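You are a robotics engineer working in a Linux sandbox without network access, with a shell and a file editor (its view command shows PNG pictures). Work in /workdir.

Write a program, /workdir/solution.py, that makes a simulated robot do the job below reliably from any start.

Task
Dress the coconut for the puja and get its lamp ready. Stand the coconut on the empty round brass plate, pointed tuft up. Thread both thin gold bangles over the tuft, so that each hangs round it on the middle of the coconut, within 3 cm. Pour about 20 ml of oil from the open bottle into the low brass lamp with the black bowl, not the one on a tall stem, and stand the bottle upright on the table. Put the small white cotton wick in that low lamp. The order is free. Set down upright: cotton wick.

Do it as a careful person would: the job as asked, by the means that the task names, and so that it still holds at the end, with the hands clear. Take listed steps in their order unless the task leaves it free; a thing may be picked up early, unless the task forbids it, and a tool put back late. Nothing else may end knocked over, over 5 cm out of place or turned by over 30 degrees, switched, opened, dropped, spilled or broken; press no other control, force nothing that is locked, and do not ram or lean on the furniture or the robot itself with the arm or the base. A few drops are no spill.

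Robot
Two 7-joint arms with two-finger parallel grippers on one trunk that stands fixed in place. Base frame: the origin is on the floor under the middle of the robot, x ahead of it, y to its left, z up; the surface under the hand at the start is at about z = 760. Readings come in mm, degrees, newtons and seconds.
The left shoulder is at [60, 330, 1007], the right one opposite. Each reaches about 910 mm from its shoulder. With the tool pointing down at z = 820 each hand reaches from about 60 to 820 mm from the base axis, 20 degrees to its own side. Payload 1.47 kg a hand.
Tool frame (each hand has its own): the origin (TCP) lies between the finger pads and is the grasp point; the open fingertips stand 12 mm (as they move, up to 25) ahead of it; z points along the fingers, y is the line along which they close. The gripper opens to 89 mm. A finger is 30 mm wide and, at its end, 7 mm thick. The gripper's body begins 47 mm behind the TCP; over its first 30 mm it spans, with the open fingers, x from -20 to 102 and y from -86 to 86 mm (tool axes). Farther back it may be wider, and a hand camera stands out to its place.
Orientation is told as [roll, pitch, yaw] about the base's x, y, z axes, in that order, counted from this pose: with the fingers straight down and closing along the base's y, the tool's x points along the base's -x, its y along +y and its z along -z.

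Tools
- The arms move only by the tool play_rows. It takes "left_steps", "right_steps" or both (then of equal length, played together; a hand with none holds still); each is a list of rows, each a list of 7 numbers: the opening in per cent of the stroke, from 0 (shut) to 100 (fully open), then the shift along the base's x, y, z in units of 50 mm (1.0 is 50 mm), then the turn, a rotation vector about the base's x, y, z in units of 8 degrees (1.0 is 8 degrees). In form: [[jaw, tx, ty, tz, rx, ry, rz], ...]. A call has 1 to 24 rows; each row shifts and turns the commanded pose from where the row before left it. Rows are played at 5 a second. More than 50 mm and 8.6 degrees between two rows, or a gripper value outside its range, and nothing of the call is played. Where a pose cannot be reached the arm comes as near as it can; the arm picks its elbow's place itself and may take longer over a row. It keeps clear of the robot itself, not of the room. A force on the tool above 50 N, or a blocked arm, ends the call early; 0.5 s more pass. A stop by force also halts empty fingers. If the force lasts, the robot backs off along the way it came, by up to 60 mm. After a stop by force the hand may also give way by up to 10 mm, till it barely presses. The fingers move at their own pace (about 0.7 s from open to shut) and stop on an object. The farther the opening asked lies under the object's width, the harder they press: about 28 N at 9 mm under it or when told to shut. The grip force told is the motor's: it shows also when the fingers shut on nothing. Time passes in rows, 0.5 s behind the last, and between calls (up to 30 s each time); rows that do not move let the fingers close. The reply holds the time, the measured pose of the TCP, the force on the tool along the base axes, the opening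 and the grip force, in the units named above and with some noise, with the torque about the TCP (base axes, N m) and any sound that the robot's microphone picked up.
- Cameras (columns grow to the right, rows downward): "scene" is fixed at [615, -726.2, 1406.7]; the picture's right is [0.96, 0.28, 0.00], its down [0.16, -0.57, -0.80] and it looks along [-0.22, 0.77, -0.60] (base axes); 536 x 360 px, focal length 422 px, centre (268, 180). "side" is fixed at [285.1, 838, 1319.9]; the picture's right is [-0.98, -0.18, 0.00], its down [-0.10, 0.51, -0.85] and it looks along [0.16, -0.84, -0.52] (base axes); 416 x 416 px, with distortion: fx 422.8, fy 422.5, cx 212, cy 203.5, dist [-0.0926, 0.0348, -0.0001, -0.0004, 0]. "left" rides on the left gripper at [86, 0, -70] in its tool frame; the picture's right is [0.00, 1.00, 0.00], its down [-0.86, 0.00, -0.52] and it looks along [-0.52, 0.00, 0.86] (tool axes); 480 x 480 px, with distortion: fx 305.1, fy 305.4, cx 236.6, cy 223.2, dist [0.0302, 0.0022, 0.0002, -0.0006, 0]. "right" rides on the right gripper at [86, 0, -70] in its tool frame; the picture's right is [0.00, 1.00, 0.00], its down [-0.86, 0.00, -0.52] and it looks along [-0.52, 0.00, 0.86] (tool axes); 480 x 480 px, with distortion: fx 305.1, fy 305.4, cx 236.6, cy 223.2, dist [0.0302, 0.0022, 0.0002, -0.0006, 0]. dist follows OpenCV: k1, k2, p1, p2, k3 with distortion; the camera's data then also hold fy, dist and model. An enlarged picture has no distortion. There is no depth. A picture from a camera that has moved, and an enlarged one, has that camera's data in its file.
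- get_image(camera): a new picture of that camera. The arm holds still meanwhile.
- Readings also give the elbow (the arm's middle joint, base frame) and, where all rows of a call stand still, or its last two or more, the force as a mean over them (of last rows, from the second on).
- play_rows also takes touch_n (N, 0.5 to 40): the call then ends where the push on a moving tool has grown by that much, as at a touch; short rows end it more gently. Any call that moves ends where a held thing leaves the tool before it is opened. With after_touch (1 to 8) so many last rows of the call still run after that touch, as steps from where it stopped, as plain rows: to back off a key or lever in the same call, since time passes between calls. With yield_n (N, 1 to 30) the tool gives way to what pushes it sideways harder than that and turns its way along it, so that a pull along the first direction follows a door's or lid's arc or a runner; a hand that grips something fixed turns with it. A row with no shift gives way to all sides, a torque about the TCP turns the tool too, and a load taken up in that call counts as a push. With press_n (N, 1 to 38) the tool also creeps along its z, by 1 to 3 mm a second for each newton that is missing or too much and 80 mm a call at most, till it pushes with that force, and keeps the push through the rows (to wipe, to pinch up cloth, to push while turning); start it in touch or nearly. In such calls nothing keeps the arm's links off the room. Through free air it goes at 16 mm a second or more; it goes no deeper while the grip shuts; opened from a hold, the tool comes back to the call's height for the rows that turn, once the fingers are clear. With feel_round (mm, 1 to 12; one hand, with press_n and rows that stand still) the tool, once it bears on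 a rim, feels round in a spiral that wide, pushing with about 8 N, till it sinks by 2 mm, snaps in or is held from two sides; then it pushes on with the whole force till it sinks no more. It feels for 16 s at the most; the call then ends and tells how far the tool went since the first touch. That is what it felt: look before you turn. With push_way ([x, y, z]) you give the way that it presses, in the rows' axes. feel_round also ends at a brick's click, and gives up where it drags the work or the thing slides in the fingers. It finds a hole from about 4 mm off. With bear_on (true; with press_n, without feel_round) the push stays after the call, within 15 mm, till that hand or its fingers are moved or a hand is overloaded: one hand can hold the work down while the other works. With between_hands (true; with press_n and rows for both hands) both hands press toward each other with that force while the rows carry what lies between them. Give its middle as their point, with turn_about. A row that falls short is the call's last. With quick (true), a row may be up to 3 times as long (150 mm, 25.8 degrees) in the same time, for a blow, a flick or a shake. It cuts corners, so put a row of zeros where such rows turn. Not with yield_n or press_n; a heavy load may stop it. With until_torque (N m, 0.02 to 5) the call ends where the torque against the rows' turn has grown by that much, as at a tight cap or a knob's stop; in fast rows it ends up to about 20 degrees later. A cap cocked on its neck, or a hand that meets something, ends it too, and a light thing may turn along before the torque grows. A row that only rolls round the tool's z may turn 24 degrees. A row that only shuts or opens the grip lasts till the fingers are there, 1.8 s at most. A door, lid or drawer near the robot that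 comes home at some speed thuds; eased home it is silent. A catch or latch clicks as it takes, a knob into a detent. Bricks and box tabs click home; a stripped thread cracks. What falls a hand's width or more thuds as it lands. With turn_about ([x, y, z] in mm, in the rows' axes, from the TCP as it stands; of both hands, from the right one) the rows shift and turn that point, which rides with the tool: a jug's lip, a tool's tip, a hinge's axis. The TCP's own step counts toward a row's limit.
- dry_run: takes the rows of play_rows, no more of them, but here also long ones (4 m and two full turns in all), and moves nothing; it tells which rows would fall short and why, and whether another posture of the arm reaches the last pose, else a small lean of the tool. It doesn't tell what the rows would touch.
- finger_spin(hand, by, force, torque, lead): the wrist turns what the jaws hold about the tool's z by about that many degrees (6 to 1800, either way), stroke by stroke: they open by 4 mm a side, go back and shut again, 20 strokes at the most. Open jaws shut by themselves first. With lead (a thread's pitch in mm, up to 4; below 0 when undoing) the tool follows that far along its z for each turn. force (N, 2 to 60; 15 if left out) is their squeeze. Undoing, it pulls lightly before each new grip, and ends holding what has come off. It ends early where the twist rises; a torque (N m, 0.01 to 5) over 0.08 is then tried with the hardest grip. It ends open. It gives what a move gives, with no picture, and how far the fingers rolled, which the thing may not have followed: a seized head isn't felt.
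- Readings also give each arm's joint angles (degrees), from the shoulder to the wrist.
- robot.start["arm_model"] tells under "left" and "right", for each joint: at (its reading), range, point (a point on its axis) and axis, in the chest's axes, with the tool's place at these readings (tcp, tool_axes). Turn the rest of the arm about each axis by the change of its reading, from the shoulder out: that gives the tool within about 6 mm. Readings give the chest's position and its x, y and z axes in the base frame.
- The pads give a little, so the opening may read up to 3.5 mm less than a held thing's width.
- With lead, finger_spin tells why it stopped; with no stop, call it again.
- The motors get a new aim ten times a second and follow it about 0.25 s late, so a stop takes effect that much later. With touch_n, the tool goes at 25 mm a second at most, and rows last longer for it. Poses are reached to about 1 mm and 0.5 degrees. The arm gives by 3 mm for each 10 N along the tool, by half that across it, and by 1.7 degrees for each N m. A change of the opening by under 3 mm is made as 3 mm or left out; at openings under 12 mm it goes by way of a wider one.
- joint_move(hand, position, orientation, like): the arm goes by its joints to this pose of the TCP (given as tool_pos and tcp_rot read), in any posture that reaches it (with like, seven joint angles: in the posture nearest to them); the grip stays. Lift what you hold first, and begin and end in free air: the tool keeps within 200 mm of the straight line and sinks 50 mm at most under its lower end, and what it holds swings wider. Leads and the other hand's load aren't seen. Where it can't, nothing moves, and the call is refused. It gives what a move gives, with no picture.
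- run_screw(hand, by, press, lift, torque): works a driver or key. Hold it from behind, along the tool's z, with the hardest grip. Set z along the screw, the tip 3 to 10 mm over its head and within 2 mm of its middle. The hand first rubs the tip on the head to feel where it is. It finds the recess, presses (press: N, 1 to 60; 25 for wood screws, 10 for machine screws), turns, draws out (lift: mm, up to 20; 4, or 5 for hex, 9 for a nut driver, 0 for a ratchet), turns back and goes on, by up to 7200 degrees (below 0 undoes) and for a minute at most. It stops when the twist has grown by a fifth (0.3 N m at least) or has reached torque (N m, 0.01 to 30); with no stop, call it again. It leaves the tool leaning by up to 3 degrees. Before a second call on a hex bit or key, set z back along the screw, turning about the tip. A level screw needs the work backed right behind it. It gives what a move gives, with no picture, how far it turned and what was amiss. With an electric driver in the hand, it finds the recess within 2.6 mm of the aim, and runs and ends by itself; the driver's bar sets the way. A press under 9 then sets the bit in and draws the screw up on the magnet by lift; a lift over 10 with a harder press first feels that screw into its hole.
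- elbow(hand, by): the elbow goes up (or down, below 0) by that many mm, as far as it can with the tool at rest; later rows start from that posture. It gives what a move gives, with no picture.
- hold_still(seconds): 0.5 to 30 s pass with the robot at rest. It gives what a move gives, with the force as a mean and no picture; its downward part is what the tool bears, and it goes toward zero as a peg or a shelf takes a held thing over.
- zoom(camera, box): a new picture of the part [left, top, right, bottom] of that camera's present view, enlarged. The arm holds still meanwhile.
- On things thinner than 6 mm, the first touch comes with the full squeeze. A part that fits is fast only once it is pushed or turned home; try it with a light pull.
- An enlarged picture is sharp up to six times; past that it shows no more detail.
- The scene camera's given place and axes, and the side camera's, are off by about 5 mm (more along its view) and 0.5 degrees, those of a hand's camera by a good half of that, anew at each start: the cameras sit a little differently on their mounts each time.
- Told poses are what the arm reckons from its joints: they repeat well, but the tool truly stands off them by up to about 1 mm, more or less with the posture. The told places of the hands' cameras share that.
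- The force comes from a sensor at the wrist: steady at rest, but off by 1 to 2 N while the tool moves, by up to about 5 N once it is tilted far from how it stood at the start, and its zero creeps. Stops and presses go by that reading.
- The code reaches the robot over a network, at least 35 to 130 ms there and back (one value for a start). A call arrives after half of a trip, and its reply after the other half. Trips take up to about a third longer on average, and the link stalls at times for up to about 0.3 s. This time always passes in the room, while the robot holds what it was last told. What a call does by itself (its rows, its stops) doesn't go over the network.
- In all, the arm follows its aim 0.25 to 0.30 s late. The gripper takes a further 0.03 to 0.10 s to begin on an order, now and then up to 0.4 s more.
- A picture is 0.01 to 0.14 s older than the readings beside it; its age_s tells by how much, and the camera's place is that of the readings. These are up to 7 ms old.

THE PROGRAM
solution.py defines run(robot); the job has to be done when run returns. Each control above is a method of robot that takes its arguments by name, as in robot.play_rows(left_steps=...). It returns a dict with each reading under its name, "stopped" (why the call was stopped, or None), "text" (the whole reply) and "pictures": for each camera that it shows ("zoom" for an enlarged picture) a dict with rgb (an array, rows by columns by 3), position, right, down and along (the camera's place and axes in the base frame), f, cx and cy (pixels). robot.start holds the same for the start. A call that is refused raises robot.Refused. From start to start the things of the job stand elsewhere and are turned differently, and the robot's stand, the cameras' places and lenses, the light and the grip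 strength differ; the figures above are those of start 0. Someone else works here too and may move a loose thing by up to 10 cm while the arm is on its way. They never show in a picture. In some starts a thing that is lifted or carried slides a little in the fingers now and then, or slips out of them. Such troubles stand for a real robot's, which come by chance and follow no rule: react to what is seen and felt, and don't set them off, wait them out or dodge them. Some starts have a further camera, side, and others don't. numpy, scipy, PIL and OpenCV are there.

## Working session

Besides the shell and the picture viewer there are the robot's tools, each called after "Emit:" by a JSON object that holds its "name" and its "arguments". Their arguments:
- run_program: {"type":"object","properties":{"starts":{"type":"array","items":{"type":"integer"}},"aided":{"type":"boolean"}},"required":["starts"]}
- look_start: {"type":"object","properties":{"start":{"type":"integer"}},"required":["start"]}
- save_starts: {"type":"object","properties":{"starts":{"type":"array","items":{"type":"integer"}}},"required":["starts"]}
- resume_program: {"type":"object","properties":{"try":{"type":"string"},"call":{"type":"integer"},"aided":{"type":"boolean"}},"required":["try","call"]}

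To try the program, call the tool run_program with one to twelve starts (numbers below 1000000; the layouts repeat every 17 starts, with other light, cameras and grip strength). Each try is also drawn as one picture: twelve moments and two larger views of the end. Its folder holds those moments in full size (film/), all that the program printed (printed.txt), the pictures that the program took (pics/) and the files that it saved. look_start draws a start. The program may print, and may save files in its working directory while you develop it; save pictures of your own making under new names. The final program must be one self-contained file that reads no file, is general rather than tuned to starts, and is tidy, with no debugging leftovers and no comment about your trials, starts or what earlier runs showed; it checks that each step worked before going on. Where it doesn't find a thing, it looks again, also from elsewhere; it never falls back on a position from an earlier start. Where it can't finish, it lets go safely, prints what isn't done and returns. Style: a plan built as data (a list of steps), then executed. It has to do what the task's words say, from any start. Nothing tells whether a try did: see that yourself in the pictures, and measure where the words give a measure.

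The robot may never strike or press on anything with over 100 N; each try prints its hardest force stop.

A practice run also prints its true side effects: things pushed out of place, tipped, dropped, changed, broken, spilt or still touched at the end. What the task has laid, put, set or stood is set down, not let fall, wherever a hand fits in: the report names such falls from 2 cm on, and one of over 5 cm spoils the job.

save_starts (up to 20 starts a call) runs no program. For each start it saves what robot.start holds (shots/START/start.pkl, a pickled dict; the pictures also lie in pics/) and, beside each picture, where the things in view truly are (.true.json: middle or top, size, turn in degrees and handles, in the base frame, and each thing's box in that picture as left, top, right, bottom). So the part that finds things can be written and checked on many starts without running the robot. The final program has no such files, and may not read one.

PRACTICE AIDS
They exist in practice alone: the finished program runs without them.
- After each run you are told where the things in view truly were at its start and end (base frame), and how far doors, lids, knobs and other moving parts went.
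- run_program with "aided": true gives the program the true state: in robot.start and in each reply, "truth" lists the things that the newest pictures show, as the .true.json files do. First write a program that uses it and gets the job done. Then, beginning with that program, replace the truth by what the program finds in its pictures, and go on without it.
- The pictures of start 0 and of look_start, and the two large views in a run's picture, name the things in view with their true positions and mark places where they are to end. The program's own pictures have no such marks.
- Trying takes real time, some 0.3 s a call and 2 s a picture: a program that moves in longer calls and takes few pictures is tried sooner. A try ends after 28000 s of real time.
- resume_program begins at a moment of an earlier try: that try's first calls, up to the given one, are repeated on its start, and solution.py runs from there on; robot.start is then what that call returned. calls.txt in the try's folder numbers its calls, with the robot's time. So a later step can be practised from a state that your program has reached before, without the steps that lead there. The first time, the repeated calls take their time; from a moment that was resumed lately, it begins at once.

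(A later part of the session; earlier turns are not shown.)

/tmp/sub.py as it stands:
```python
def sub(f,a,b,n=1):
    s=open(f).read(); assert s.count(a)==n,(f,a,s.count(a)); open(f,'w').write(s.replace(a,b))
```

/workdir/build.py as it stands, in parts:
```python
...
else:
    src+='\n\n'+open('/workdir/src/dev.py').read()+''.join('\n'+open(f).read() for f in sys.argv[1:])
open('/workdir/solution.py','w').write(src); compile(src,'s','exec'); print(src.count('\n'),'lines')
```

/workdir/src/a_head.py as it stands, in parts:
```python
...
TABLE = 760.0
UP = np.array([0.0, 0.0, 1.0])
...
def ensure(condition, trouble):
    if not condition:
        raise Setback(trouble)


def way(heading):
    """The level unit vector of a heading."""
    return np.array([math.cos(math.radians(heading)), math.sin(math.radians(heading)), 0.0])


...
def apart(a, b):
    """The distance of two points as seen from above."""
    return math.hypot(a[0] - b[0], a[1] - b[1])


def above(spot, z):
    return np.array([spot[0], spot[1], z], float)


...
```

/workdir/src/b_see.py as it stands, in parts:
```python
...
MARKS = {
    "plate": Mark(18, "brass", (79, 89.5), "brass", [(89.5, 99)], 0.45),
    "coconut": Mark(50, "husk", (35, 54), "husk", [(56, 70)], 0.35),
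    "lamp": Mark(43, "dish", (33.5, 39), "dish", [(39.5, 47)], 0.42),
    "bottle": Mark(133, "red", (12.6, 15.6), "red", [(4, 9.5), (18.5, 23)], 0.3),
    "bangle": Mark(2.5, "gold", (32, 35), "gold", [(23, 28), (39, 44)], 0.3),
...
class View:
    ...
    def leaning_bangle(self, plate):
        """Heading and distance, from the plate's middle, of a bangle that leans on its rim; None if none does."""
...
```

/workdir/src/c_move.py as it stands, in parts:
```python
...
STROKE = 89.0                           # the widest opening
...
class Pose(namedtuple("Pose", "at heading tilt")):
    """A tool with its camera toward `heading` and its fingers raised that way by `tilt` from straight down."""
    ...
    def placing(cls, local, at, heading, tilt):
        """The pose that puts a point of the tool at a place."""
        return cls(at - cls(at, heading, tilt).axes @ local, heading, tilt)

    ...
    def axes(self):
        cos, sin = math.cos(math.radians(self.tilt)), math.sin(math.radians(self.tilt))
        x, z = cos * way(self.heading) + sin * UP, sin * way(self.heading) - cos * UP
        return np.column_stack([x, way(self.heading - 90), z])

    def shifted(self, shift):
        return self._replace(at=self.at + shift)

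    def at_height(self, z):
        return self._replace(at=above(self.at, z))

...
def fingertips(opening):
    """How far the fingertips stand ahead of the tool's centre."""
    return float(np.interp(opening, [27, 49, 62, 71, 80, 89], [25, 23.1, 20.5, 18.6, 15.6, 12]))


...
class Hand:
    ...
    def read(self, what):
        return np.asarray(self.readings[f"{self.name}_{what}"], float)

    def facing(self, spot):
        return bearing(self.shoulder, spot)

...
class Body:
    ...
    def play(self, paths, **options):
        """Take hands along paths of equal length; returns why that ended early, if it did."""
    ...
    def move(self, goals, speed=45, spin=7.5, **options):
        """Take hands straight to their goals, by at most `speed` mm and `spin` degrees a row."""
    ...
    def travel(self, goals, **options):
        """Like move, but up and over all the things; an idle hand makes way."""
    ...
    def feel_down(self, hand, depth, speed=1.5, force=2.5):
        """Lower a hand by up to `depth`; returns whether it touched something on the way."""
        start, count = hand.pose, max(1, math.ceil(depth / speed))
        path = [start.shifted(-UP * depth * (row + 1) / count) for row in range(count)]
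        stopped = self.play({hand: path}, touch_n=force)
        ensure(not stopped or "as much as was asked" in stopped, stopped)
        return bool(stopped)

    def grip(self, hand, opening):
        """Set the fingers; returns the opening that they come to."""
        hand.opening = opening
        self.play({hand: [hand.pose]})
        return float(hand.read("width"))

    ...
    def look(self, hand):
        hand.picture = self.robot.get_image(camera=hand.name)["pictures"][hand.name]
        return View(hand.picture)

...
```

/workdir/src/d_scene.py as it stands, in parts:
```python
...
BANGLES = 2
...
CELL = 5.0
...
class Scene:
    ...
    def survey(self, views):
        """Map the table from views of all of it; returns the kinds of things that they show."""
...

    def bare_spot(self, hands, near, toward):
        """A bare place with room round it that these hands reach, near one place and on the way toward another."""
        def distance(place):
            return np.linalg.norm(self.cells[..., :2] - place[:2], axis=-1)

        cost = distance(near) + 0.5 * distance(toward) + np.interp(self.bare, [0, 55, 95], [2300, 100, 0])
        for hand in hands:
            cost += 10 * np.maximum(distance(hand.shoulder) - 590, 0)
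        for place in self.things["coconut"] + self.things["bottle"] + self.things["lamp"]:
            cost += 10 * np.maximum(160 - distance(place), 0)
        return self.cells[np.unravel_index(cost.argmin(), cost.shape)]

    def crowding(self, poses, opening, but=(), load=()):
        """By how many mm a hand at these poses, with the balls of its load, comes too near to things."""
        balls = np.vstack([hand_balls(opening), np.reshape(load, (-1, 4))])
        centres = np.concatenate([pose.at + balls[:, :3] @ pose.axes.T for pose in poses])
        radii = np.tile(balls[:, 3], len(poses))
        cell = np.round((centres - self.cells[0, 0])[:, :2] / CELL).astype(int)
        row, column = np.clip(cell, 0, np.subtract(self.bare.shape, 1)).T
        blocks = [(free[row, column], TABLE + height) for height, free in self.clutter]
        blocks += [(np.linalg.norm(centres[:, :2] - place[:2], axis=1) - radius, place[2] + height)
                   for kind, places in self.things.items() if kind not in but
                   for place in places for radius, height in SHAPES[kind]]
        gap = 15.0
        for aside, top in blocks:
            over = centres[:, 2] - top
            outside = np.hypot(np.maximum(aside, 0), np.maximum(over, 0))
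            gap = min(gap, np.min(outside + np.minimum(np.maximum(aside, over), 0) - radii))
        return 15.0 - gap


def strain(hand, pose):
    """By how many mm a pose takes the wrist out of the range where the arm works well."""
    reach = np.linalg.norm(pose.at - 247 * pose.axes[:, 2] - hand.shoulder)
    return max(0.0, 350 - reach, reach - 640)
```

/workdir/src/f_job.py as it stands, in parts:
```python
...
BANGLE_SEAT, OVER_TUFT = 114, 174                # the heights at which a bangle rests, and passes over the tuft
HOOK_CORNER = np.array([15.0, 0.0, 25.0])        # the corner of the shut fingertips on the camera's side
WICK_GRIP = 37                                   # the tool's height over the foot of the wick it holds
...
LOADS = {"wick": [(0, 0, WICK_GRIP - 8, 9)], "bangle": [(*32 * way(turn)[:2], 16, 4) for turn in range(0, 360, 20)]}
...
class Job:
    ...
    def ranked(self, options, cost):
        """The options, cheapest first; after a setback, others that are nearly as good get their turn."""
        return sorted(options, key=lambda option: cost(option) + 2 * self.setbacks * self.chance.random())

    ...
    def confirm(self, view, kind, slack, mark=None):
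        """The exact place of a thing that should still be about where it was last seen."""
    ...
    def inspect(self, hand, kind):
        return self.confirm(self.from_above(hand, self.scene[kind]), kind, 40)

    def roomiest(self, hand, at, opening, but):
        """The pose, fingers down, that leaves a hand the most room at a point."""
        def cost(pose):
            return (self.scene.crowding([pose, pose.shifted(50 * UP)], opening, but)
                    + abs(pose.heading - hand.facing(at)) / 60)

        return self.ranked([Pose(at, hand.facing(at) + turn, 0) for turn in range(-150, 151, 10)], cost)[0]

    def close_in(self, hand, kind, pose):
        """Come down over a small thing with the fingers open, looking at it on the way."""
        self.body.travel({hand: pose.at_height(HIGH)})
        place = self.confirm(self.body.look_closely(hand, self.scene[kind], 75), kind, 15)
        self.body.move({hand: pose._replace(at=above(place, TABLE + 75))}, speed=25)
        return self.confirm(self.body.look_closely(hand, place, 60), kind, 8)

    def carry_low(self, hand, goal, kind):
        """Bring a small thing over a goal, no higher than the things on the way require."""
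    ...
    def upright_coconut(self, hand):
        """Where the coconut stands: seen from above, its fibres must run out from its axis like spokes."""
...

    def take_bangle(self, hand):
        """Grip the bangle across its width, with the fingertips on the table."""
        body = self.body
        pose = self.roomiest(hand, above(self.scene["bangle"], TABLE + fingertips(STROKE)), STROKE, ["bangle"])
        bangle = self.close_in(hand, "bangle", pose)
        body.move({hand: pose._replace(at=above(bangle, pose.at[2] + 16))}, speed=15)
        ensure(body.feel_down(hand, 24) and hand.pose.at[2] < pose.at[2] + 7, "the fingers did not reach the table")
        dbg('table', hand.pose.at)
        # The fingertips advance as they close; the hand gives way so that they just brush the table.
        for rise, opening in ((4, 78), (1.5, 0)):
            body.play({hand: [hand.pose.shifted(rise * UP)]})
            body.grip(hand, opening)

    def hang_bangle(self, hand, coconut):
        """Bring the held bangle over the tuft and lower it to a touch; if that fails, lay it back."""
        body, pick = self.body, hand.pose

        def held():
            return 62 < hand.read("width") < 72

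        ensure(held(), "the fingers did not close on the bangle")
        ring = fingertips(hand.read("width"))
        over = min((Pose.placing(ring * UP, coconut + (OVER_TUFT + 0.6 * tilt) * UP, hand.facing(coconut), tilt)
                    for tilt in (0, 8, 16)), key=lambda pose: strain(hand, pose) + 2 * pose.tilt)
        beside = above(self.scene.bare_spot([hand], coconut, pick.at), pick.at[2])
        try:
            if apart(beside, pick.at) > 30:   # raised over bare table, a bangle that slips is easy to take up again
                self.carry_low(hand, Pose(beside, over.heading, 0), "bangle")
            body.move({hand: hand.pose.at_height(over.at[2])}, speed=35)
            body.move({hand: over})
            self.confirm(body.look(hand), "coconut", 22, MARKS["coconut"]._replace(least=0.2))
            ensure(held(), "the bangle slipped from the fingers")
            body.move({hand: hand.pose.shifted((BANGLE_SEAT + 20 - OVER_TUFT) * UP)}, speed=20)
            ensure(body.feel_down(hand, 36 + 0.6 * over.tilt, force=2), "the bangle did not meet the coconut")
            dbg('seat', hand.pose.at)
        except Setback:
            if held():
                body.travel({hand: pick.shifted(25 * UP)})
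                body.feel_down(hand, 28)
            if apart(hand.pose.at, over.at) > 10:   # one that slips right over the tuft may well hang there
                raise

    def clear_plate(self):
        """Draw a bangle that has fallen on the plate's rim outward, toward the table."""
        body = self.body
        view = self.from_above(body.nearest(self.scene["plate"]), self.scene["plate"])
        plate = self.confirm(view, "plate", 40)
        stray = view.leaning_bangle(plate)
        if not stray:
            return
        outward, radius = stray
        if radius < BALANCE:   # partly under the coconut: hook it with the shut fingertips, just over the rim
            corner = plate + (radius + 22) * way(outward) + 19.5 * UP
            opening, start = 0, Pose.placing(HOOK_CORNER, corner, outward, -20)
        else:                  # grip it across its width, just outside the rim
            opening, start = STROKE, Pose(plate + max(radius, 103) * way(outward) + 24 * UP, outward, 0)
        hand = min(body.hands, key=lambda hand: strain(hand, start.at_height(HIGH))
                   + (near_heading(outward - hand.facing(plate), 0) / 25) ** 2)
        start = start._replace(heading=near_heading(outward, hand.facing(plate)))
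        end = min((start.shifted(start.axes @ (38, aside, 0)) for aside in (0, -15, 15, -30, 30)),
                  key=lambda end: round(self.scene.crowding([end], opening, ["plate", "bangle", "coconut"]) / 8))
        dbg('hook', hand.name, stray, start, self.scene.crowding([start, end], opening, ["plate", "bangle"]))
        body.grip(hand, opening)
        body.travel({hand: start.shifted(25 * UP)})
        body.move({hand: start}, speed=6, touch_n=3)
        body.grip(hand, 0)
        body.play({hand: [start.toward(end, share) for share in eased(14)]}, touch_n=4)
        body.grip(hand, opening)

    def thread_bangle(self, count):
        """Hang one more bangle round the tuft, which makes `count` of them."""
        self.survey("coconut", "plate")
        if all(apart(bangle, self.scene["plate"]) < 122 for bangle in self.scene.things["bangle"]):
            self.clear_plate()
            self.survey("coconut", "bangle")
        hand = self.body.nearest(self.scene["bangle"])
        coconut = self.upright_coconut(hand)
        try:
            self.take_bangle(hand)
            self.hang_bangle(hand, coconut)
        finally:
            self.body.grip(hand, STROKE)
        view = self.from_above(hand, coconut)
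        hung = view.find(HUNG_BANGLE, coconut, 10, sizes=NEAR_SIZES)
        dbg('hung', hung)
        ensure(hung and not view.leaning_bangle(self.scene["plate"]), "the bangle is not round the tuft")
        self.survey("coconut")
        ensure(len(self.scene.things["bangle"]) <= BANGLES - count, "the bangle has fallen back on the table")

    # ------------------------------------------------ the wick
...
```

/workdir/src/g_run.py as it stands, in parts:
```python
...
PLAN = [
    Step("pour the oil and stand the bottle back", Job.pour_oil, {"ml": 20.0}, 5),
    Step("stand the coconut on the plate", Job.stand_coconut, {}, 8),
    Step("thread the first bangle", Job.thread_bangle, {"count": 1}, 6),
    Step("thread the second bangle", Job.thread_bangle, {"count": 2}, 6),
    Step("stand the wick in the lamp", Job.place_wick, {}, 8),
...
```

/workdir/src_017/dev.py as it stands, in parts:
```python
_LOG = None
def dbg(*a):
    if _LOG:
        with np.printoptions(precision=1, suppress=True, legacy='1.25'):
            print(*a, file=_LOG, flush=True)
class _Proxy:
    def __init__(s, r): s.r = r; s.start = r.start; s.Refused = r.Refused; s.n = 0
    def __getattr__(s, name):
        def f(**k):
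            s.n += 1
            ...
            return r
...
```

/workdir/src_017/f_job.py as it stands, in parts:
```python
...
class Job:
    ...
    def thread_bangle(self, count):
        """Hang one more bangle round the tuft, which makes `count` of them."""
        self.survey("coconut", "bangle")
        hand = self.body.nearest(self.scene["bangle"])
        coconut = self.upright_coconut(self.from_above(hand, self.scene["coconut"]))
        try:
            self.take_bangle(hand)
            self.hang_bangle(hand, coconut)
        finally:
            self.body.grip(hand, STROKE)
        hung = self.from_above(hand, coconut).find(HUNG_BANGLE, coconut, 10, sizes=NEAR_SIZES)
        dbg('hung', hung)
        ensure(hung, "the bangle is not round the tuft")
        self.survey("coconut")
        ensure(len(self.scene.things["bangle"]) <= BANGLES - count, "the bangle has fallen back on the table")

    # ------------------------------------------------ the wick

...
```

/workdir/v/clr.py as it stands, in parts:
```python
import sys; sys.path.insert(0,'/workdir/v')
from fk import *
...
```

```bash
cd /workdir; for d in runs/034_*; do echo == $d; grep -E "^(RES|SETB)" $d/log.txt | sed -E 's/array//; s/ +/ /g; s/stopped in//' | cut -c1-100; done
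```

```text
== runs/034_start114
RES laid 794.9 [(([ -0.6, 0.9, -17.9]), 7)]
RES open 794.9 [(([ 0.3, -1. , -21.9]), 19)]
RES deep 788.3 67.8 [(([ 0.9, -1.1, -15.5]), 20)]
RES ok 67.5 [(([ 1.7, -0.8, -15.7]), 20)]
RES ok 67.5 [(([ 1.7, -0.8, -15.1]), 20)]
RES ok 66.6 [(([ 2.1, -1.4, -13.2]), 18)]
RES ok 66.6 [(([ 1.4, -0.8, -13.7]), 18)]
RES ok 65.9 [(([ 1.5, -1.3, -11.7]), 19)]
SETBACK deep  row 5 (right hand): the held thing left the tool; the commanded pose is now the measur
RES laid 796.6 [(([ -0.3, -0.6, -17.6]), 4)]
RES open 796.6 [(([ 1.6, 0.3, -23.6]), 20)]
RES deep 779.3 67.2 [(([ 2. , 1.5, -6.7]), 21)]
RES ok 67.2 [(([ 2.3, 0.7, -6. ]), 21)]
RES ok 67.2 [(([ 2.2, 1.3, -6.5]), 21)]
RES ok 67.2 [(([ 1.8, 1. , -5.8]), 21)]
RES ok 67.2 [(([ 2. , 1.1, -6.8]), 21)]
RES ok 66.6 [(([ 2.4, 2.1, -5.9]), 21)]
RES laid 797.4 [(([ -1.9, -1. , -17.4]), 0)]
RES open 797.4 [(([ 1.1, 0. , -24.4]), 20)]
RES deep 779.2 65.9 [(([ 0.9, 0.9, -7. ]), 21)]
RES ok 65.9 [(([-0.5, 0.5, -5.3]), 21)]
RES ok 65.3 [(([-0.2, 0.2, -4.5]), 23)]
RES ok 64.0 [(([ 0.1, 0.3, -3.9]), 25)]
RES LOST updown 69.5  row 3 (right hand): the held thing left
== runs/034_start118
SETBACK deep  row 7 (left hand): the held thing left the tool; the commanded pose is now the measure
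RES laid 796.1 [(([ 1.3, 0.4, -17.1]), 2)]
RES open 796.1 [(([ 1.4, 1.5, -24.2]), 20)]
RES deep 779.2 67.5 [(([ 1.4, 1.5, -6.5]), 20)]
RES ok 65.9 [(([ 3.4, 2. , -5.9]), 20)]
RES ok 65.9 [(([ 3.3, 1.6, -6. ]), 20)]
RES ok 65.9 [(([ 2.2, 1.2, -4.7]), 21)]
RES ok 65.9 [(([ 2.5, 1.5, -4.8]), 21)]
RES LOST updown 83.1  row 3 (right hand): the held thing left
RES laid 797.3 [(([ 1.1, 0.4, -17.3]), 180)]
RES open 797.3 [(([ 4. , 1.4, -24.2]), 160)]
RES deep 779.1 66.4 [(([ 3.7, 2.1, -6.7]), 159)]
RES ok 65.9 [(([ 3.5, 2.3, -5. ]), 159)]
RES ok 65.3 [(([ 2.8, 1.8, -3.9]), 157)]
RES ok 65.3 [(([ 3.5, 1.5, -4.2]), 157)]
RES ok 64.0 [(([ 2.5, 1.3, -3.7]), 155)]
RES ok 64.0 [(([ 2.6, 1.3, -4.2]), 155)]
RES laid 797.5 [(([ 1.8, 1.3, -17.5]), 180)]
RES open 797.5 [(([ 4.8, 3.3, -23.4]), 158)]
RES deep 779.2 66.4 [(([ 5.1, 3.3, -5.8]), 158)]
RES ok 66.4 [(([ 5.5, 3.1, -5.6]), 158)]
RES ok 65.6 [(([ 4.9, 3.3, -3.3]), 157)]
RES ok 65.6 [(([ 4.7, 3.2, -3.7]), 157)]
RES ok 62.7 [(([ 3.1, 2.1, -0.5]), 152)]
RES ok 62.7 [(([ 3. , 2.2, -0.4]), 152)]
== runs/034_start120
RES laid 797.6 [(([ 0.4, 0.6, -17.6]), 0)]
RES open 797.6 [(([ 3.4, 1.6, -24.6]), 21)]
RES deep 779.5 66.0 [(([ 2.6, 2.4, -7. ]), 21)]
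RES ok 65.7 [(([ 1.7, 1.6, -4.1]), 22)]
RES ok 65.7 [(([ 2.5, 1.7, -4.8]), 22)]
RES ok 64.7 [(([ 1.6, 1.4, -4.3]), 24)]
RES ok 64.7 [(([ 1.8, 2.1, -4.1]), 24)]
RES ok 64.7 [(([ 1.6, 1.7, -3.8]), 24)]
RES laid 796.9 [(([ -4.2, 2.5, -17.9]), 0)]
RES open 796.9 [(([ -1.2, 1.4, -23.9]), 20)]
RES deep 779.2 66.0 [(([-0.8, 0.2, -6.7]), 20)]
RES ok 66.0 [(([-0.2, 0. , -7.1]), 20)]
RES ok 65.7 [(([-1.1, 1. , -5.4]), 21)]
RES ok 65.7 [(([-0.8, 0.7, -5.1]), 21)]
RES ok 65.7 [(([-0.9, 1.1, -5. ]), 21)]
RES ok 65.7 [(([-0.7, 0.4, -4.7]), 21)]
RES laid 797.0 [(([ -0.4, 0.2, -17. ]), 0)]
RES open 797.0 [(([ 2.5, 0.2, -24. ]), 20)]
RES deep 779.3 66.4 [(([ 1.8, 1.3, -6.9]), 21)]
RES ok 66.0 [(([ 1.6, 1.7, -4.9]), 21)]
RES ok 66.0 [(([ 1.8, 1.8, -5.3]), 21)]
RES ok 66.0 [(([ 1.1, 1.5, -5.9]), 21)]
RES ok 66.0 [(([ 1.2, 1.8, -5.4]), 21)]
RES ok 66.0 [(([ 1.9, 1.4, -4.7]), 21)]
== runs/034_start121
RES laid 796.7 [(([ -1.7, -1.2, -16.7]), 1)]
RES open 796.7 [(([ 0.2, -0.1, -23.7]), 20)]
RES deep 779.7 68.2 [(([-0.6, 0.3, -5.9]), 21)]
RES ok 67.9 [(([ 0.4, 1. , -5.3]), 21)]
RES ok 67.5 [(([ 0.7, 1.2, -4.8]), 21)]
RES ok 67.5 [(([ 0.8, 1.2, -5.1]), 21)]
RES ok 67.5 [(([ 0.8, 0.9, -5. ]), 21)]
RES ok 67.5 [(([ 0.9, 1.1, -5. ]), 21)]
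RES laid 796.9 [(([ -2. , -0.9, -17.9]), 1)]
RES open 796.9 [(([ 2. , 1. , -23.9]), 21)]
RES deep 779.4 66.8 [(([ 1.4, 1.9, -5.9]), 22)]
RES ok 66.8 [(([ 1.1, 1.2, -6.2]), 22)]
RES ok 66.8 [(([ 0.9, 1.4, -5.7]), 22)]
RES ok 66.8 [(([ 1.8, 1.9, -5.9]), 22)]
RES ok 66.8 [(([ 1.2, 1.4, -5.5]), 22)]
RES ok 66.1 [(([ 0.9, 1.4, -3.6]), 23)]
RES laid 797.2 [(([ -2.3, -1. , -18.2]), 1)]
RES open 797.2 [(([ 1.7, -0.1, -24.3]), 21)]
RES deep 779.5 66.1 [(([ 0. , 0.7, -6. ]), 22)]
RES ok 66.1 [(([-0.2, 1. , -6.3]), 22)]
RES ok 65.1 [(([-0.5, 0.4, -3.6]), 24)]
RES LOST updown 47.6  row 3 (right hand): the held thing left
```

```bash
cd /workdir; grep -n -E "^(SETB|bangle|stray|hook|hung|seat|table|lamp|confirm bangle)|STOP" runs/030_start114/log.txt | sed -E 's/array//g; s/ +/ /g; s/ J \[[^]]*\]//g' | cut -c1-170 | sed -n 8,75p
```

```text
318:lamp [(0.64, [534.0, -178.0])]
320:bangle [(0.76, [363.0, 246.0]), (0.68, [370.0, -262.0])]
329:confirm bangle [363. 246. 760.] [Sighting(score=0.9504560828208923, at=([364., 245., 760.]))]
332:confirm bangle [364. 245. 760.] [Sighting(score=0.9530662298202515, at=([364. , 244.5, 760. ]))]
334: #171 t209.5 16 l [363.8, 246.5, 772.8] F [0.0, -0.1, -0.1] w 89.0 STOP stopped in row 12 (left hand): the force on the tool changed by as much as was asked; the comm
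335:table [363.8 246.5 772.8]
345: #180 t223.5 6 l [499.7, 2.1, 952.5] F [0.2, 0.1, 0.1] w 0.0 STOP stopped in row 5 (left hand): the held thing left the tool; the commanded pose is now the measured o
347:SETBACK thread the first bangle stopped in row 5 (left hand): the held thing left the tool; the commanded pose is now the measured one
355:lamp [(0.63, [534.0, -178.0])]
357:bangle [(0.44, [482.0, 120.0]), (0.68, [370.0, -262.0])]
366:confirm bangle [ 370.5 -262.5 760. ] [Sighting(score=0.9464585781097412, at=([ 370.5, -262.5, 760. ]))]
369:confirm bangle [ 370.5 -262.5 760. ] [Sighting(score=0.9454470276832581, at=([ 371., -262., 760.]))]
371: #194 t245.7 16 r [369.3, -262.6, 772.3] F [-0.1, 0.4, 1.2] w 89.0 STOP stopped in row 13 (right hand): the force on the tool changed by as much as was asked; the com
372:table [ 369.3 -262.6 772.3]
382: #203 t259.8 6 r [489.6, -22.5, 954.0] F [-0.2, 0.2, -0.1] w 0.0 STOP stopped in row 6 (right hand): the held thing left the tool; the commanded pose is now the measu
387:hung []
388:SETBACK thread the first bangle the bangle is not round the tuft
395:lamp [(0.59, [534.0, -178.0])]
397:bangle [(0.44, [482.0, 120.0])]
407:confirm bangle [481.5 120. 760. ] [Sighting(score=0.9073752164840698, at=([480., 120., 760.]))]
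410:confirm bangle [480. 120. 760.] [Sighting(score=0.9523633122444153, at=([481., 120., 760.]))]
412: #220 t287.1 16 l [481.3, 120.2, 772.2] F [0.4, -0.5, 0.2] w 89.0 STOP stopped in row 13 (left hand): the force on the tool changed by as much as was asked; the comma
413:table [481.3 120.2 772.2]
428: #233 t311.2 24 l [495.4, -17.6, 891.7] F [-0.2, -0.7, 0.2] w 67.8 STOP stopped in row 17 (left hand): the force on the tool changed by as much as was asked; the comm
429:seat [495.4 -17.6 891.7]
434:hung [Sighting(score=0.893703043460846, at=([495., -17., 760.]))]
435:stray 0.55 293 94.0
436:SETBACK thread the first bangle the bangle is not round the tuft
443:lamp [(0.6, [534.0, -178.0]), (0.46, [513.0, 32.0])]
445:bangle []
451:stray 0.59 293 92.0
452:hook right (293.0, 92.0) Pose(at=([ 535.2, -114.8, 784. ]), heading=-67.0, tilt=0) 27.12681907625904
466:lamp [(0.65, [537.0, -213.0]), (0.44, [513.0, 32.0])]
468:bangle [(0.55, [519.0, -148.0])]
477:confirm bangle [ 519. -148.5 760. ] [Sighting(score=0.5623733997344971, at=([ 517.5, -148. , 760. ]))]
480:confirm bangle [ 517.5 -148. 760. ] []
482:SETBACK thread the first bangle the bangle is not where it was
490:lamp [(0.64, [537.0, -213.0]), (0.45, [513.0, 32.0])]
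492:bangle [(0.57, [519.0, -148.0])]
502:confirm bangle [ 519. -148.5 760. ] [Sighting(score=0.5815082788467407, at=([ 517.5, -148.5, 760. ]))]
505:confirm bangle [ 517.5 -148.5 760. ] [Sighting(score=0.37438762187957764, at=([ 518. , -149.5, 760. ]))]
507: #275 t388.1 16 r [518.5, -148.7, 772.4] F [-0.9, -0.2, 1.3] w 89.0 STOP stopped in row 14 (right hand): the force on the tool changed by as much as was asked; the co
508:table [ 518.5 -148.7 772.4]
522: #287 t410.1 24 r [495.1, -17.0, 895.1] F [-0.2, 0.0, 0.3] w 66.9 STOP stopped in row 14 (right hand): the force on the tool changed by as much as was asked; the comm
523:seat [495.1 -17. 895.1]
528:hung [Sighting(score=0.8996555209159851, at=([493.5, -16.5, 760. ]))]
529:stray 0.09 193 54.0
535:lamp [(0.66, [537.0, -218.0])]
537:bangle []
545:lamp [(0.66, [537.0, -218.0])]
547:bangle []
553:stray 0.1 192 54.0
559:lamp [(0.66, [537.0, -218.0])]
561:bangle []
569:lamp [(0.66, [537.0, -218.0])]
571:bangle []
579:lamp [(0.66, [537.0, -218.0]), (0.79, [538.0, -216.0])]
581:bangle []
589:lamp [(0.66, [537.0, -218.0]), (0.79, [538.0, -216.0]), (0.53, [538.0, -218.0])]
591:bangle []
595:SETBACK thread the second bangle could not find the bangle
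603:lamp [(0.67, [537.0, -218.0])]
605:bangle []
611:stray 0.07 191 54.0
617:lamp [(0.66, [537.0, -218.0])]
619:bangle []
627:lamp [(0.66, [537.0, -218.0])]
629:bangle []
```

```bash
cd /workdir; cp -r src src_030; cat > /tmp/e.py <<'EOF'
import sys; sys.path.insert(0,'/workdir/v')
from sub import sub
J='/workdir/src/f_job.py'; D='/workdir/src/d_scene.py'
s=open(J).read()
a=s.index('    def take_bangle(self, hand):'); b=s.index('    def clear_plate(self):')
s=s[:a]+'''    def take_bangle(self, hand):
        """Grip the bangle across its width, with the fingertips on the table."""
        body = self.body
        pose = self.roomiest(hand, above(self.scene["bangle"], TABLE + fingertips(STROKE)), STROKE, ["bangle"])
        bangle = self.close_in(hand, "bangle", pose)
        body.move({hand: pose._replace(at=above(bangle, pose.at[2] + 16))}, speed=15)
        ensure(body.feel_down(hand, 24) and hand.pose.at[2] < pose.at[2] + 7, "the fingers did not reach the table")
        dbg('table', hand.pose.at)
        # The fingertips advance as they close; the hand gives way so that they just brush the table.
        for rise, opening in ((4, 78), (1.5, 0)):
            body.play({hand: [hand.pose.shifted(rise * UP)]})
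            body.grip(hand, opening)
        ensure(self.holds_bangle(hand), "the fingers did not close on the bangle")
        self.scene.things["bangle"].pop(0)

    @staticmethod
    def holds_bangle(hand):
        return 62 < hand.read("width") < 72

    def regrip_bangle(self, hand, plate):
        """The very fingertips hold the bangle poorly: lean it on the plate's rim, where they reach well under it."""
        body, scene, pick = self.body, self.scene, hand.pose

        def leaning(heading):
            return Pose.placing(17.3 * UP, plate + 16.5 * UP - PROP_RADIUS * way(heading), heading, PROP_TILT)

        def cost(pose):
            room = scene.room(pose.at - 20 * way(pose.heading))
            return (2 * scene.crowding([pose.shifted(-8 * UP)], 78, ["plate"], LOADS["bangle"]) + strain(hand, pose) / 2
                    + np.interp(room, [10, 30, 45], [100, 10, 0]) + apart(pose.at, pick.at) / 10)

        lean = self.ranked([leaning(hand.facing(plate) + turn) for turn in range(-110, 111, 5)], cost)[0]
        dbg('lean', hand.name, lean, round(cost(lean), 1), pick)
        self.carry_low(hand, lean, "bangle")
        body.move({hand: lean}, speed=8)
        body.grip(hand, 78)
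        body.move({hand: lean.shifted(4 * way(lean.heading) - 3 * UP)})
        body.feel_down(hand, 14)
        dbg('rim', hand.pose.at - lean.at)
        body.play({hand: [hand.pose.shifted(2.5 * UP)]})
        body.grip(hand, 0)
        dbg('regrip', hand.read('width'), dbg_rel(self, hand, 'bangle'))
        ensure(self.holds_bangle(hand), "the fingers did not close on the leaning bangle")

    def hang_bangle(self, hand, coconut):
        """Bring the held bangle over the tuft and lower it to a touch; if that fails, lay it back."""
        body, pick = self.body, hand.pose
        over = min((Pose.placing(12 * UP, coconut + (OVER_TUFT + 0.6 * tilt) * UP, hand.facing(coconut), tilt)
                    for tilt in (0, 8, 16)), key=lambda pose: strain(hand, pose) + 2 * pose.tilt)
        try:
            body.move({hand: pick.shifted(12 * UP)}, speed=6)
            body.move({hand: hand.pose.at_height(over.at[2] + 6)}, speed=25)
            body.move({hand: over}, speed=30)
            self.confirm(body.look(hand), "coconut", 22, MARKS["coconut"]._replace(least=0.2))
            dbg('over', hand.read('width'), dbg_rel(self, hand, 'bangle'))
            ensure(self.holds_bangle(hand), "the bangle slipped from the fingers")
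            body.move({hand: hand.pose.shifted((BANGLE_SEAT + 26 - OVER_TUFT) * UP)}, speed=12)
            ensure(body.feel_down(hand, 42 + 0.6 * over.tilt, force=2), "the bangle did not meet the coconut")
            dbg('seat', hand.pose.at, dbg_rel(self, hand, 'bangle'))
        except Setback:
            if self.holds_bangle(hand):
                body.travel({hand: pick.shifted(25 * UP)})
                body.feel_down(hand, 28)
            if apart(hand.pose.at, over.at) > 10:   # one that slips right over the tuft may well hang there
                raise

'''+s[b:]
open(J,'w').write(s)
sub(J,'''        coconut = self.upright_coconut(hand)
        try:
            self.take_bangle(hand)
''','''        plate, coconut = self.inspect(hand, "plate"), self.upright_coconut(hand)
        try:
            self.take_bangle(hand)
            self.regrip_bangle(hand, plate)
''')
sub(J,'''        ensure(hung and not view.leaning_bangle(self.scene["plate"]), "the bangle is not round the tuft")
        self.survey("coconut")
        ensure(len(self.scene.things["bangle"]) <= BANGLES - count, "the bangle has fallen back on the table")
''','''        ensure(hung, "the bangle is not round the tuft")
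        self.survey("coconut")
        loose = len(self.bangles_on_table()) + bool(view.leaning_bangle(plate))
        ensure(loose <= BANGLES - count, "the bangle has fallen beside the coconut")
''')
sub(J,'''        if all(apart(bangle, self.scene["plate"]) < 122 for bangle in self.scene.things["bangle"]):
            self.clear_plate()
            self.survey("coconut", "bangle")
''','''        if not self.bangles_on_table():
            self.clear_plate()
            self.survey("coconut", "bangle")
        self.scene.things["bangle"].sort(key=lambda bangle: apart(bangle, self.scene["plate"]) < OFF_PLATE)
''')
sub(J,'''    def thread_bangle(self, count):
''','''    def bangles_on_table(self):
        return [bangle for bangle in self.scene.things["bangle"] if apart(bangle, self.scene["plate"]) >= OFF_PLATE]

    def thread_bangle(self, count):
''')
sub(J,'''HOOK_CORNER =''','''PROP_RADIUS, PROP_TILT = 112, 25                 # how far from the plate's middle it is leant on the rim, how steeply
OFF_PLATE = 122                                  # so far from the plate's middle it lies flat on the table
HOOK_CORNER =''')
sub(D,'''    def bare_spot(self''','''    def cell(self, points):
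        """The rows and the columns of the map in which points lie."""
        cell = np.round((points - self.cells[0, 0])[..., :2] / CELL).astype(int)
        return tuple(np.clip(cell, 0, np.subtract(self.bare.shape, 1)).T)

    def room(self, place):
        """How far round a place the table is bare."""
        return self.bare[self.cell(place)]

    def bare_spot(self''')
sub(D,'''        cell = np.round((centres - self.cells[0, 0])[:, :2] / CELL).astype(int)
        row, column = np.clip(cell, 0, np.subtract(self.bare.shape, 1)).T
        blocks = [(free[row, column], TABLE + height) for height, free in self.clutter]
''','''        blocks = [(free[self.cell(centres)], TABLE + height) for height, free in self.clutter]
''')
open('/workdir/src/dev.py','a').write('''
def dbg_rel(job, hand, name):
    if 'truth' not in job.body.robot.start: return ''
    t = job.body.robot.get_image(camera=hand.name).get('truth'); t = t['things'] if isinstance(t, dict) else t
    p = hand.read('tool_pos')
    b = sorted([x for x in t if name in x['name']], key=lambda x: np.linalg.norm(np.array(x['centre']) - p))
    return [(hand.pose.axes.T @ (np.array(x['centre']) - p), x['centre'][2], x['tilt']) for x in b[:1]]
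''')
EOF
python3 /tmp/e.py; cat > hooks/bangles.py <<'EOF'
PLAN[:] = PLAN[1:4]
EOF
python3 build.py hooks/bangles.py
```

```text
1294 lines
```

Emit:
{"name": "run_program", "arguments": {"starts": [114,117,118,120,121,122], "aided": true}}

```text
start 114: the program ran to its end; ended at 206 s after 145 calls; force stops 0; side effects: none; picture: runs/035_start114/film.png
truly, at the start (base frame, mm): coconut middle [492.0, 145.0, 838.0], turned -12.0 degrees; brass flower plate middle [495.0, -20.0, 769.0], turned -90.0 degrees; gold bangle middle [363.0, 244.0, 762.0], turned 9.0 degrees; gold bangle middle [370.0, -262.0, 762.0], turned -7.0 degrees; lamp oil bottle middle [439.0, -348.0, 834.0], turned 136.0 degrees; low brass lamp middle [540.0, -179.0, 781.0], turned 67.0 degrees; puja table top [720.0, 0.0, 760.0], turned -90.0 degrees; cotton wick middle [339.0, 419.0, 774.0], turned -162.0 degrees; kubera lamp top [535.0, -177.0, 782.0], turned 67.0 degrees
truly, at the end (base frame, mm): coconut middle [495.0, -18.0, 842.0], turned -14.0 degrees; brass flower plate middle [495.0, -20.0, 769.0], turned -90.0 degrees; gold bangle middle [496.0, -17.0, 874.0], turned -15.0 degrees; gold bangle middle [494.0, -18.0, 878.0], turned 21.0 degrees; lamp oil bottle middle [439.0, -348.0, 834.0], turned 136.0 degrees; low brass lamp middle [540.0, -179.0, 781.0], turned 67.0 degrees; puja table top [720.0, 0.0, 760.0], turned -90.0 degrees; cotton wick middle [339.0, 419.0, 774.0], turned -162.0 degrees; kubera lamp top [535.0, -177.0, 782.0], turned 67.0 degrees
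truly, parts that move: rubber key tag turns from 0 (shut) to 100 (open) degrees: -0 at the start, -0 to -0 on the way, -0 at the end; large split ring turns from 0 (shut) to 110 (open) degrees: -0 at the start, -0 to -0 on the way, -0 at the end; medallion turns from 0 (shut) to 100 (open) degrees: 0 at the start, 0 to 0 on the way, 0 at the end
All steps are done.

start 117: the program ran to its end; ended at 357 s after 230 calls; force stops 1, the hardest at 50 N; side effects: none; picture: runs/035_start117/film.png
truly, at the start (base frame, mm): coconut middle [523.0, 276.0, 838.0], turned -83.0 degrees; brass flower plate middle [495.0, 30.0, 769.0], turned -90.0 degrees; gold bangle middle [383.0, 308.0, 762.0], turned 152.0 degrees; gold bangle middle [554.0, -186.0, 762.0], turned 8.0 degrees; lamp oil bottle middle [675.0, -369.0, 834.0], turned 0.0 degrees; low brass lamp middle [390.0, -239.0, 781.0], turned -66.0 degrees; puja table top [720.0, 50.0, 760.0], turned -90.0 degrees; cotton wick middle [373.0, 446.0, 774.0], turned 140.0 degrees; kubera lamp top [395.0, -237.0, 782.0], turned -66.0 degrees
truly, at the end (base frame, mm): coconut middle [496.0, 34.0, 842.0], turned -84.0 degrees; brass flower plate middle [495.0, 30.0, 769.0], turned -90.0 degrees; gold bangle middle [496.0, 36.0, 878.0], turned -18.0 degrees; gold bangle middle [497.0, 32.0, 874.0], turned -30.0 degrees; lamp oil bottle middle [675.0, -369.0, 834.0], turned 0.0 degrees; low brass lamp middle [390.0, -239.0, 781.0], turned -66.0 degrees; puja table top [720.0, 50.0, 760.0], turned -90.0 degrees; cotton wick middle [373.0, 446.0, 774.0], turned 140.0 degrees; kubera lamp top [395.0, -237.0, 782.0], turned -66.0 degrees; oil bottle cap middle [600.0, -370.0, 767.0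], turned -90.0 degrees
truly, parts that move: rubber key tag turns from 0 (shut) to 100 (open) degrees: -0 at the start, -0 to -0 on the way, -0 at the end; large split ring turns from 0 (shut) to 110 (open) degrees: -0 at the start, -0 to -0 on the way, -0 at the end; medallion turns from 0 (shut) to 100 (open) degrees: 0 at the start, 0 to 0 on the way, 0 at the end
thread the first bangle: stopped in row 12 (right hand): the held thing left the tool; the commanded pose is now the measured one
thread the first bangle: stopped in row 9 (right hand): the held thing left the tool; the commanded pose is now the measured one
thread the second bangle: stopped in row 20 (left hand): the held thing left the tool; the commanded pose is now the measured one
All steps are done.

start 118: the program ran to its end; ended at 200 s after 145 calls; force stops 0; side effects: none; picture: runs/035_start118/film.png
truly, at the start (base frame, mm): coconut middle [580.0, 150.0, 838.0], turned -90.0 degrees; brass flower plate middle [545.0, -20.0, 769.0], turned -90.0 degrees; gold bangle middle [436.0, 227.0, 762.0], turned -46.0 degrees; gold bangle middle [497.0, -194.0, 762.0], turned -157.0 degrees; lamp oil bottle middle [461.0, -283.0, 834.0], turned -82.0 degrees; low brass lamp middle [640.0, -325.0, 781.0], turned -4.0 degrees; puja table top [770.0, 0.0, 760.0], turned -90.0 degrees; cotton wick middle [371.0, 398.0, 774.0], turned 175.0 degrees; kubera lamp top [640.0, -319.0, 782.0], turned -4.0 degrees; oil bottle cap middle [650.0, -420.0, 767.0], turned -90.0 degrees
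truly, at the end (base frame, mm): coconut middle [547.0, -19.0, 842.0], turned -90.0 degrees; brass flower plate middle [545.0, -20.0, 769.0], turned -90.0 degrees; gold bangle middle [549.0, -19.0, 874.0], turned -65.0 degrees; gold bangle middle [547.0, -20.0, 878.0], turned -142.0 degrees; lamp oil bottle middle [461.0, -283.0, 834.0], turned -82.0 degrees; low brass lamp middle [640.0, -325.0, 781.0], turned -4.0 degrees; puja table top [770.0, 0.0, 760.0], turned -90.0 degrees; cotton wick middle [371.0, 398.0, 774.0], turned 175.0 degrees; kubera lamp top [640.0, -319.0, 782.0], turned -4.0 degrees
truly, parts that move: rubber key tag turns from 0 (shut) to 100 (open) degrees: -0 at the start, -0 to -0 on the way, -0 at the end; large split ring turns from 0 (shut) to 110 (open) degrees: -0 at the start, -0 to -0 on the way, -0 at the end; medallion turns from 0 (shut) to 100 (open) degrees: 0 at the start, 0 to 0 on the way, 0 at the end
All steps are done.

start 120: the program ran to its end; ended at 290 s after 196 calls; force stops 0; side effects: none; picture: runs/035_start120/film.png
truly, at the start (base frame, mm): coconut middle [580.0, 383.0, 838.0], turned 89.0 degrees; brass flower plate middle [545.0, 30.0, 769.0], turned -90.0 degrees; gold bangle middle [473.0, 240.0, 762.0], turned -89.0 degrees; gold bangle middle [487.0, -137.0, 762.0], turned 12.0 degrees; lamp oil bottle middle [481.0, -489.0, 834.0], turned 22.0 degrees; low brass lamp middle [647.0, -263.0, 781.0], turned 90.0 degrees; puja table top [770.0, 50.0, 760.0], turned -90.0 degrees; cotton wick middle [569.0, 515.0, 774.0], turned -169.0 degrees; kubera lamp top [641.0, -263.0, 782.0], turned 90.0 degrees
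truly, at the end (base frame, mm): coconut middle [548.0, 26.0, 842.0], turned 86.0 degrees; brass flower plate middle [545.0, 30.0, 769.0], turned -90.0 degrees; gold bangle middle [544.0, 26.0, 878.0], turned -107.0 degrees; gold bangle middle [548.0, 27.0, 874.0], turned 23.0 degrees; lamp oil bottle middle [481.0, -489.0, 834.0], turned 22.0 degrees; low brass lamp middle [647.0, -263.0, 781.0], turned 90.0 degrees; puja table top [770.0, 50.0, 760.0], turned -90.0 degrees; cotton wick middle [569.0, 515.0, 774.0], turned -169.0 degrees; kubera lamp top [641.0, -263.0, 782.0], turned 90.0 degrees
truly, parts that move: rubber key tag turns from 0 (shut) to 100 (open) degrees: -0 at the start, -0 to -0 on the way, -0 at the end; large split ring turns from 0 (shut) to 110 (open) degrees: -0 at the start, -0 to -0 on the way, -0 at the end; medallion turns from 0 (shut) to 100 (open) degrees: 0 at the start, 0 to 0 on the way, 0 at the end; cash box lock turns from 0 (shut) to 90 (open) degrees: 0 at the start, 0 to 0 on the way, 0 at the end; cash box lid turns from 0 (shut) to 105 (open) degrees: -0 at the start, -0 to -0 on the way, -0 at the end
stand the coconut on the plate: the coconut is not where it was
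stand the coconut on the plate: only one hand reached the coconut, and has slid it nearer
All steps are done.

start 121: the program ran to its end; ended at 200 s after 145 calls; force stops 0; side effects: none; picture: runs/035_start121/film.png
truly, at the start (base frame, mm): coconut middle [580.0, 200.0, 838.0], turned -90.0 degrees; brass flower plate middle [545.0, 30.0, 769.0], turned -90.0 degrees; gold bangle middle [512.0, 398.0, 762.0], turned 97.0 degrees; gold bangle middle [433.0, -141.0, 762.0], turned -35.0 degrees; lamp oil bottle middle [569.0, -323.0, 834.0], turned -61.0 degrees; low brass lamp middle [421.0, -304.0, 781.0], turned 2.0 degrees; puja table top [770.0, 50.0, 760.0], turned -90.0 degrees; cotton wick middle [397.0, 415.0, 774.0], turned -178.0 degrees; kubera lamp top [421.0, -298.0, 782.0], turned 2.0 degrees
truly, at the end (base frame, mm): coconut middle [544.0, 32.0, 842.0], turned -87.0 degrees; brass flower plate middle [545.0, 30.0, 769.0], turned -90.0 degrees; gold bangle middle [542.0, 31.0, 878.0], turned 48.0 degrees; gold bangle middle [543.0, 33.0, 873.0], turned -24.0 degrees; lamp oil bottle middle [569.0, -323.0, 834.0], turned -61.0 degrees; low brass lamp middle [421.0, -304.0, 781.0], turned 2.0 degrees; puja table top [770.0, 50.0, 760.0], turned -90.0 degrees; cotton wick middle [397.0, 415.0, 774.0], turned -178.0 degrees; kubera lamp top [421.0, -298.0, 782.0], turned 2.0 degrees
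truly, parts that move: rubber key tag turns from 0 (shut) to 100 (open) degrees: -0 at the start, -0 to -0 on the way, -0 at the end; large split ring turns from 0 (shut) to 110 (open) degrees: -0 at the start, -0 to -0 on the way, -0 at the end; medallion turns from 0 (shut) to 100 (open) degrees: 0 at the start, 0 to 0 on the way, 0 at the end
All steps are done.

start 122: the program ran to its end; ended at 487 s after 308 calls; force stops 0; side effects: coconut tipped; picture: runs/035_start122/film.png
truly, at the start (base frame, mm): coconut middle [560.0, 274.0, 838.0], turned -3.0 degrees; brass flower plate middle [485.0, 7.0, 769.0], turned 33.0 degrees; gold bangle middle [433.0, 361.0, 762.0], turned 129.0 degrees; gold bangle middle [408.0, -211.0, 762.0], turned 148.0 degrees; lamp oil bottle middle [470.0, -475.0, 834.0], turned 141.0 degrees; low brass lamp middle [445.0, -353.0, 781.0], turned -7.0 degrees; puja table top [770.0, 50.0, 760.0], turned -90.0 degrees; cotton wick middle [545.0, 381.0, 774.0], turned 141.0 degrees; kubera lamp top [446.0, -347.0, 782.0], turned -7.0 degrees; oil bottle cap middle [650.0, -370.0, 767.0], turned -90.0 degrees
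truly, at the end (base frame, mm): coconut middle [594.0, 345.0, 802.0], turned -139.0 degrees; brass flower plate middle [485.0, 7.0, 769.0], turned 33.0 degrees; gold bangle middle [433.0, 361.0, 762.0], turned 129.0 degrees; gold bangle middle [408.0, -211.0, 762.0], turned 148.0 degrees; lamp oil bottle middle [470.0, -475.0, 834.0], turned 141.0 degrees; low brass lamp middle [445.0, -353.0, 781.0], turned -7.0 degrees; puja table top [770.0, 50.0, 760.0], turned -90.0 degrees; cotton wick middle [545.0, 381.0, 774.0], turned 141.0 degrees; kubera lamp top [446.0, -347.0, 782.0], turned -7.0 degrees
truly, parts that move: rubber key tag turns from 0 (shut) to 100 (open) degrees: -0 at the start, -0 to -0 on the way, -0 at the end; large split ring turns from 0 (shut) to 110 (open) degrees: -0 at the start, -0 to -0 on the way, -0 at the end; medallion turns from 0 (shut) to 100 (open) degrees: 0 at the start, 0 to 0 on the way, 0 at the end; left table drawer slides from 0 (shut) to 260 (open) mm: 0 at the start, 0 to 0 on the way, 0 at the end; cash box lock turns from 0 (shut) to 90 (open) degrees: 0 at the start, 0 to 0 on the way, 0 at the end; cash box lid turns from 0 (shut) to 105 (open) degrees: -0 at the start, -0 to -0 on the way, -0 at the end
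ne, as far along as the tool got
stand the coconut on the plate: stopped in row 7 (left hand): the force on the tool changed by as much as was asked; the commanded pose now lies on the row's line, as far along as the tool got
stand the coconut on the plate: stopped in row 8 (left hand): the force on the tool changed by as much as was asked; the commanded pose now lies on the row's line, as far along as the tool got
stand the coconut on the plate: stopped in row 8 (left hand): the force on the tool changed by as much as was asked; the commanded pose now lies on the row's line, as far along as the tool got
stand the coconut on the plate: stopped in row 7 (left hand): the force on the tool changed by as much as was asked; the commanded pose now lies on the row's line, as far along as the tool got
stand the coconut on the plate: stopped in row 7 (left hand): the force on the tool changed by as much as was asked; the commanded pose now lies on the row's line, as far along as the tool got
thread the first bangle: a pose is out of reach
thread the first bangle: a pose is out of reach
thread the first bangle: a pose is out of reach
thread the first bangle: a pose is out of reach
thread the first bangle: stopped in row 7 (left hand): the force on the tool changed by as much as was asked; the commanded pose now lies on the row's line, as far along as the tool got
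thread the first bangle: a pose is out of reach
thread the second bangle: stopped in row 7 (left hand): the force on the tool changed by as much as was asked; the commanded pose now lies on the row's line, as far along as the tool got
thread the second bangle: stopped in row 8 (left hand): the force on the tool changed by as much as was asked; the commanded pose now lies on the row's line, as far along as the tool got
thread the second bangle: stopped in row 7 (left hand): the force on the tool changed by as much as was asked; the commanded pose now lies on the row's line, as far along as the tool got
thread the second bangle: stopped in row 7 (left hand): the force on the tool changed by as much as was asked; the commanded pose now lies on the row's line, as far along as the tool got
thread the second bangle: a pose is out of reach
thread the second bangle: stopped in row 7 (left hand): the force on the tool changed by as much as was asked; the commanded pose now lies on the row's line, as far along as the tool got
Not done: stand the coconut on the plate; thread the first bangle; thread the second bangle
```

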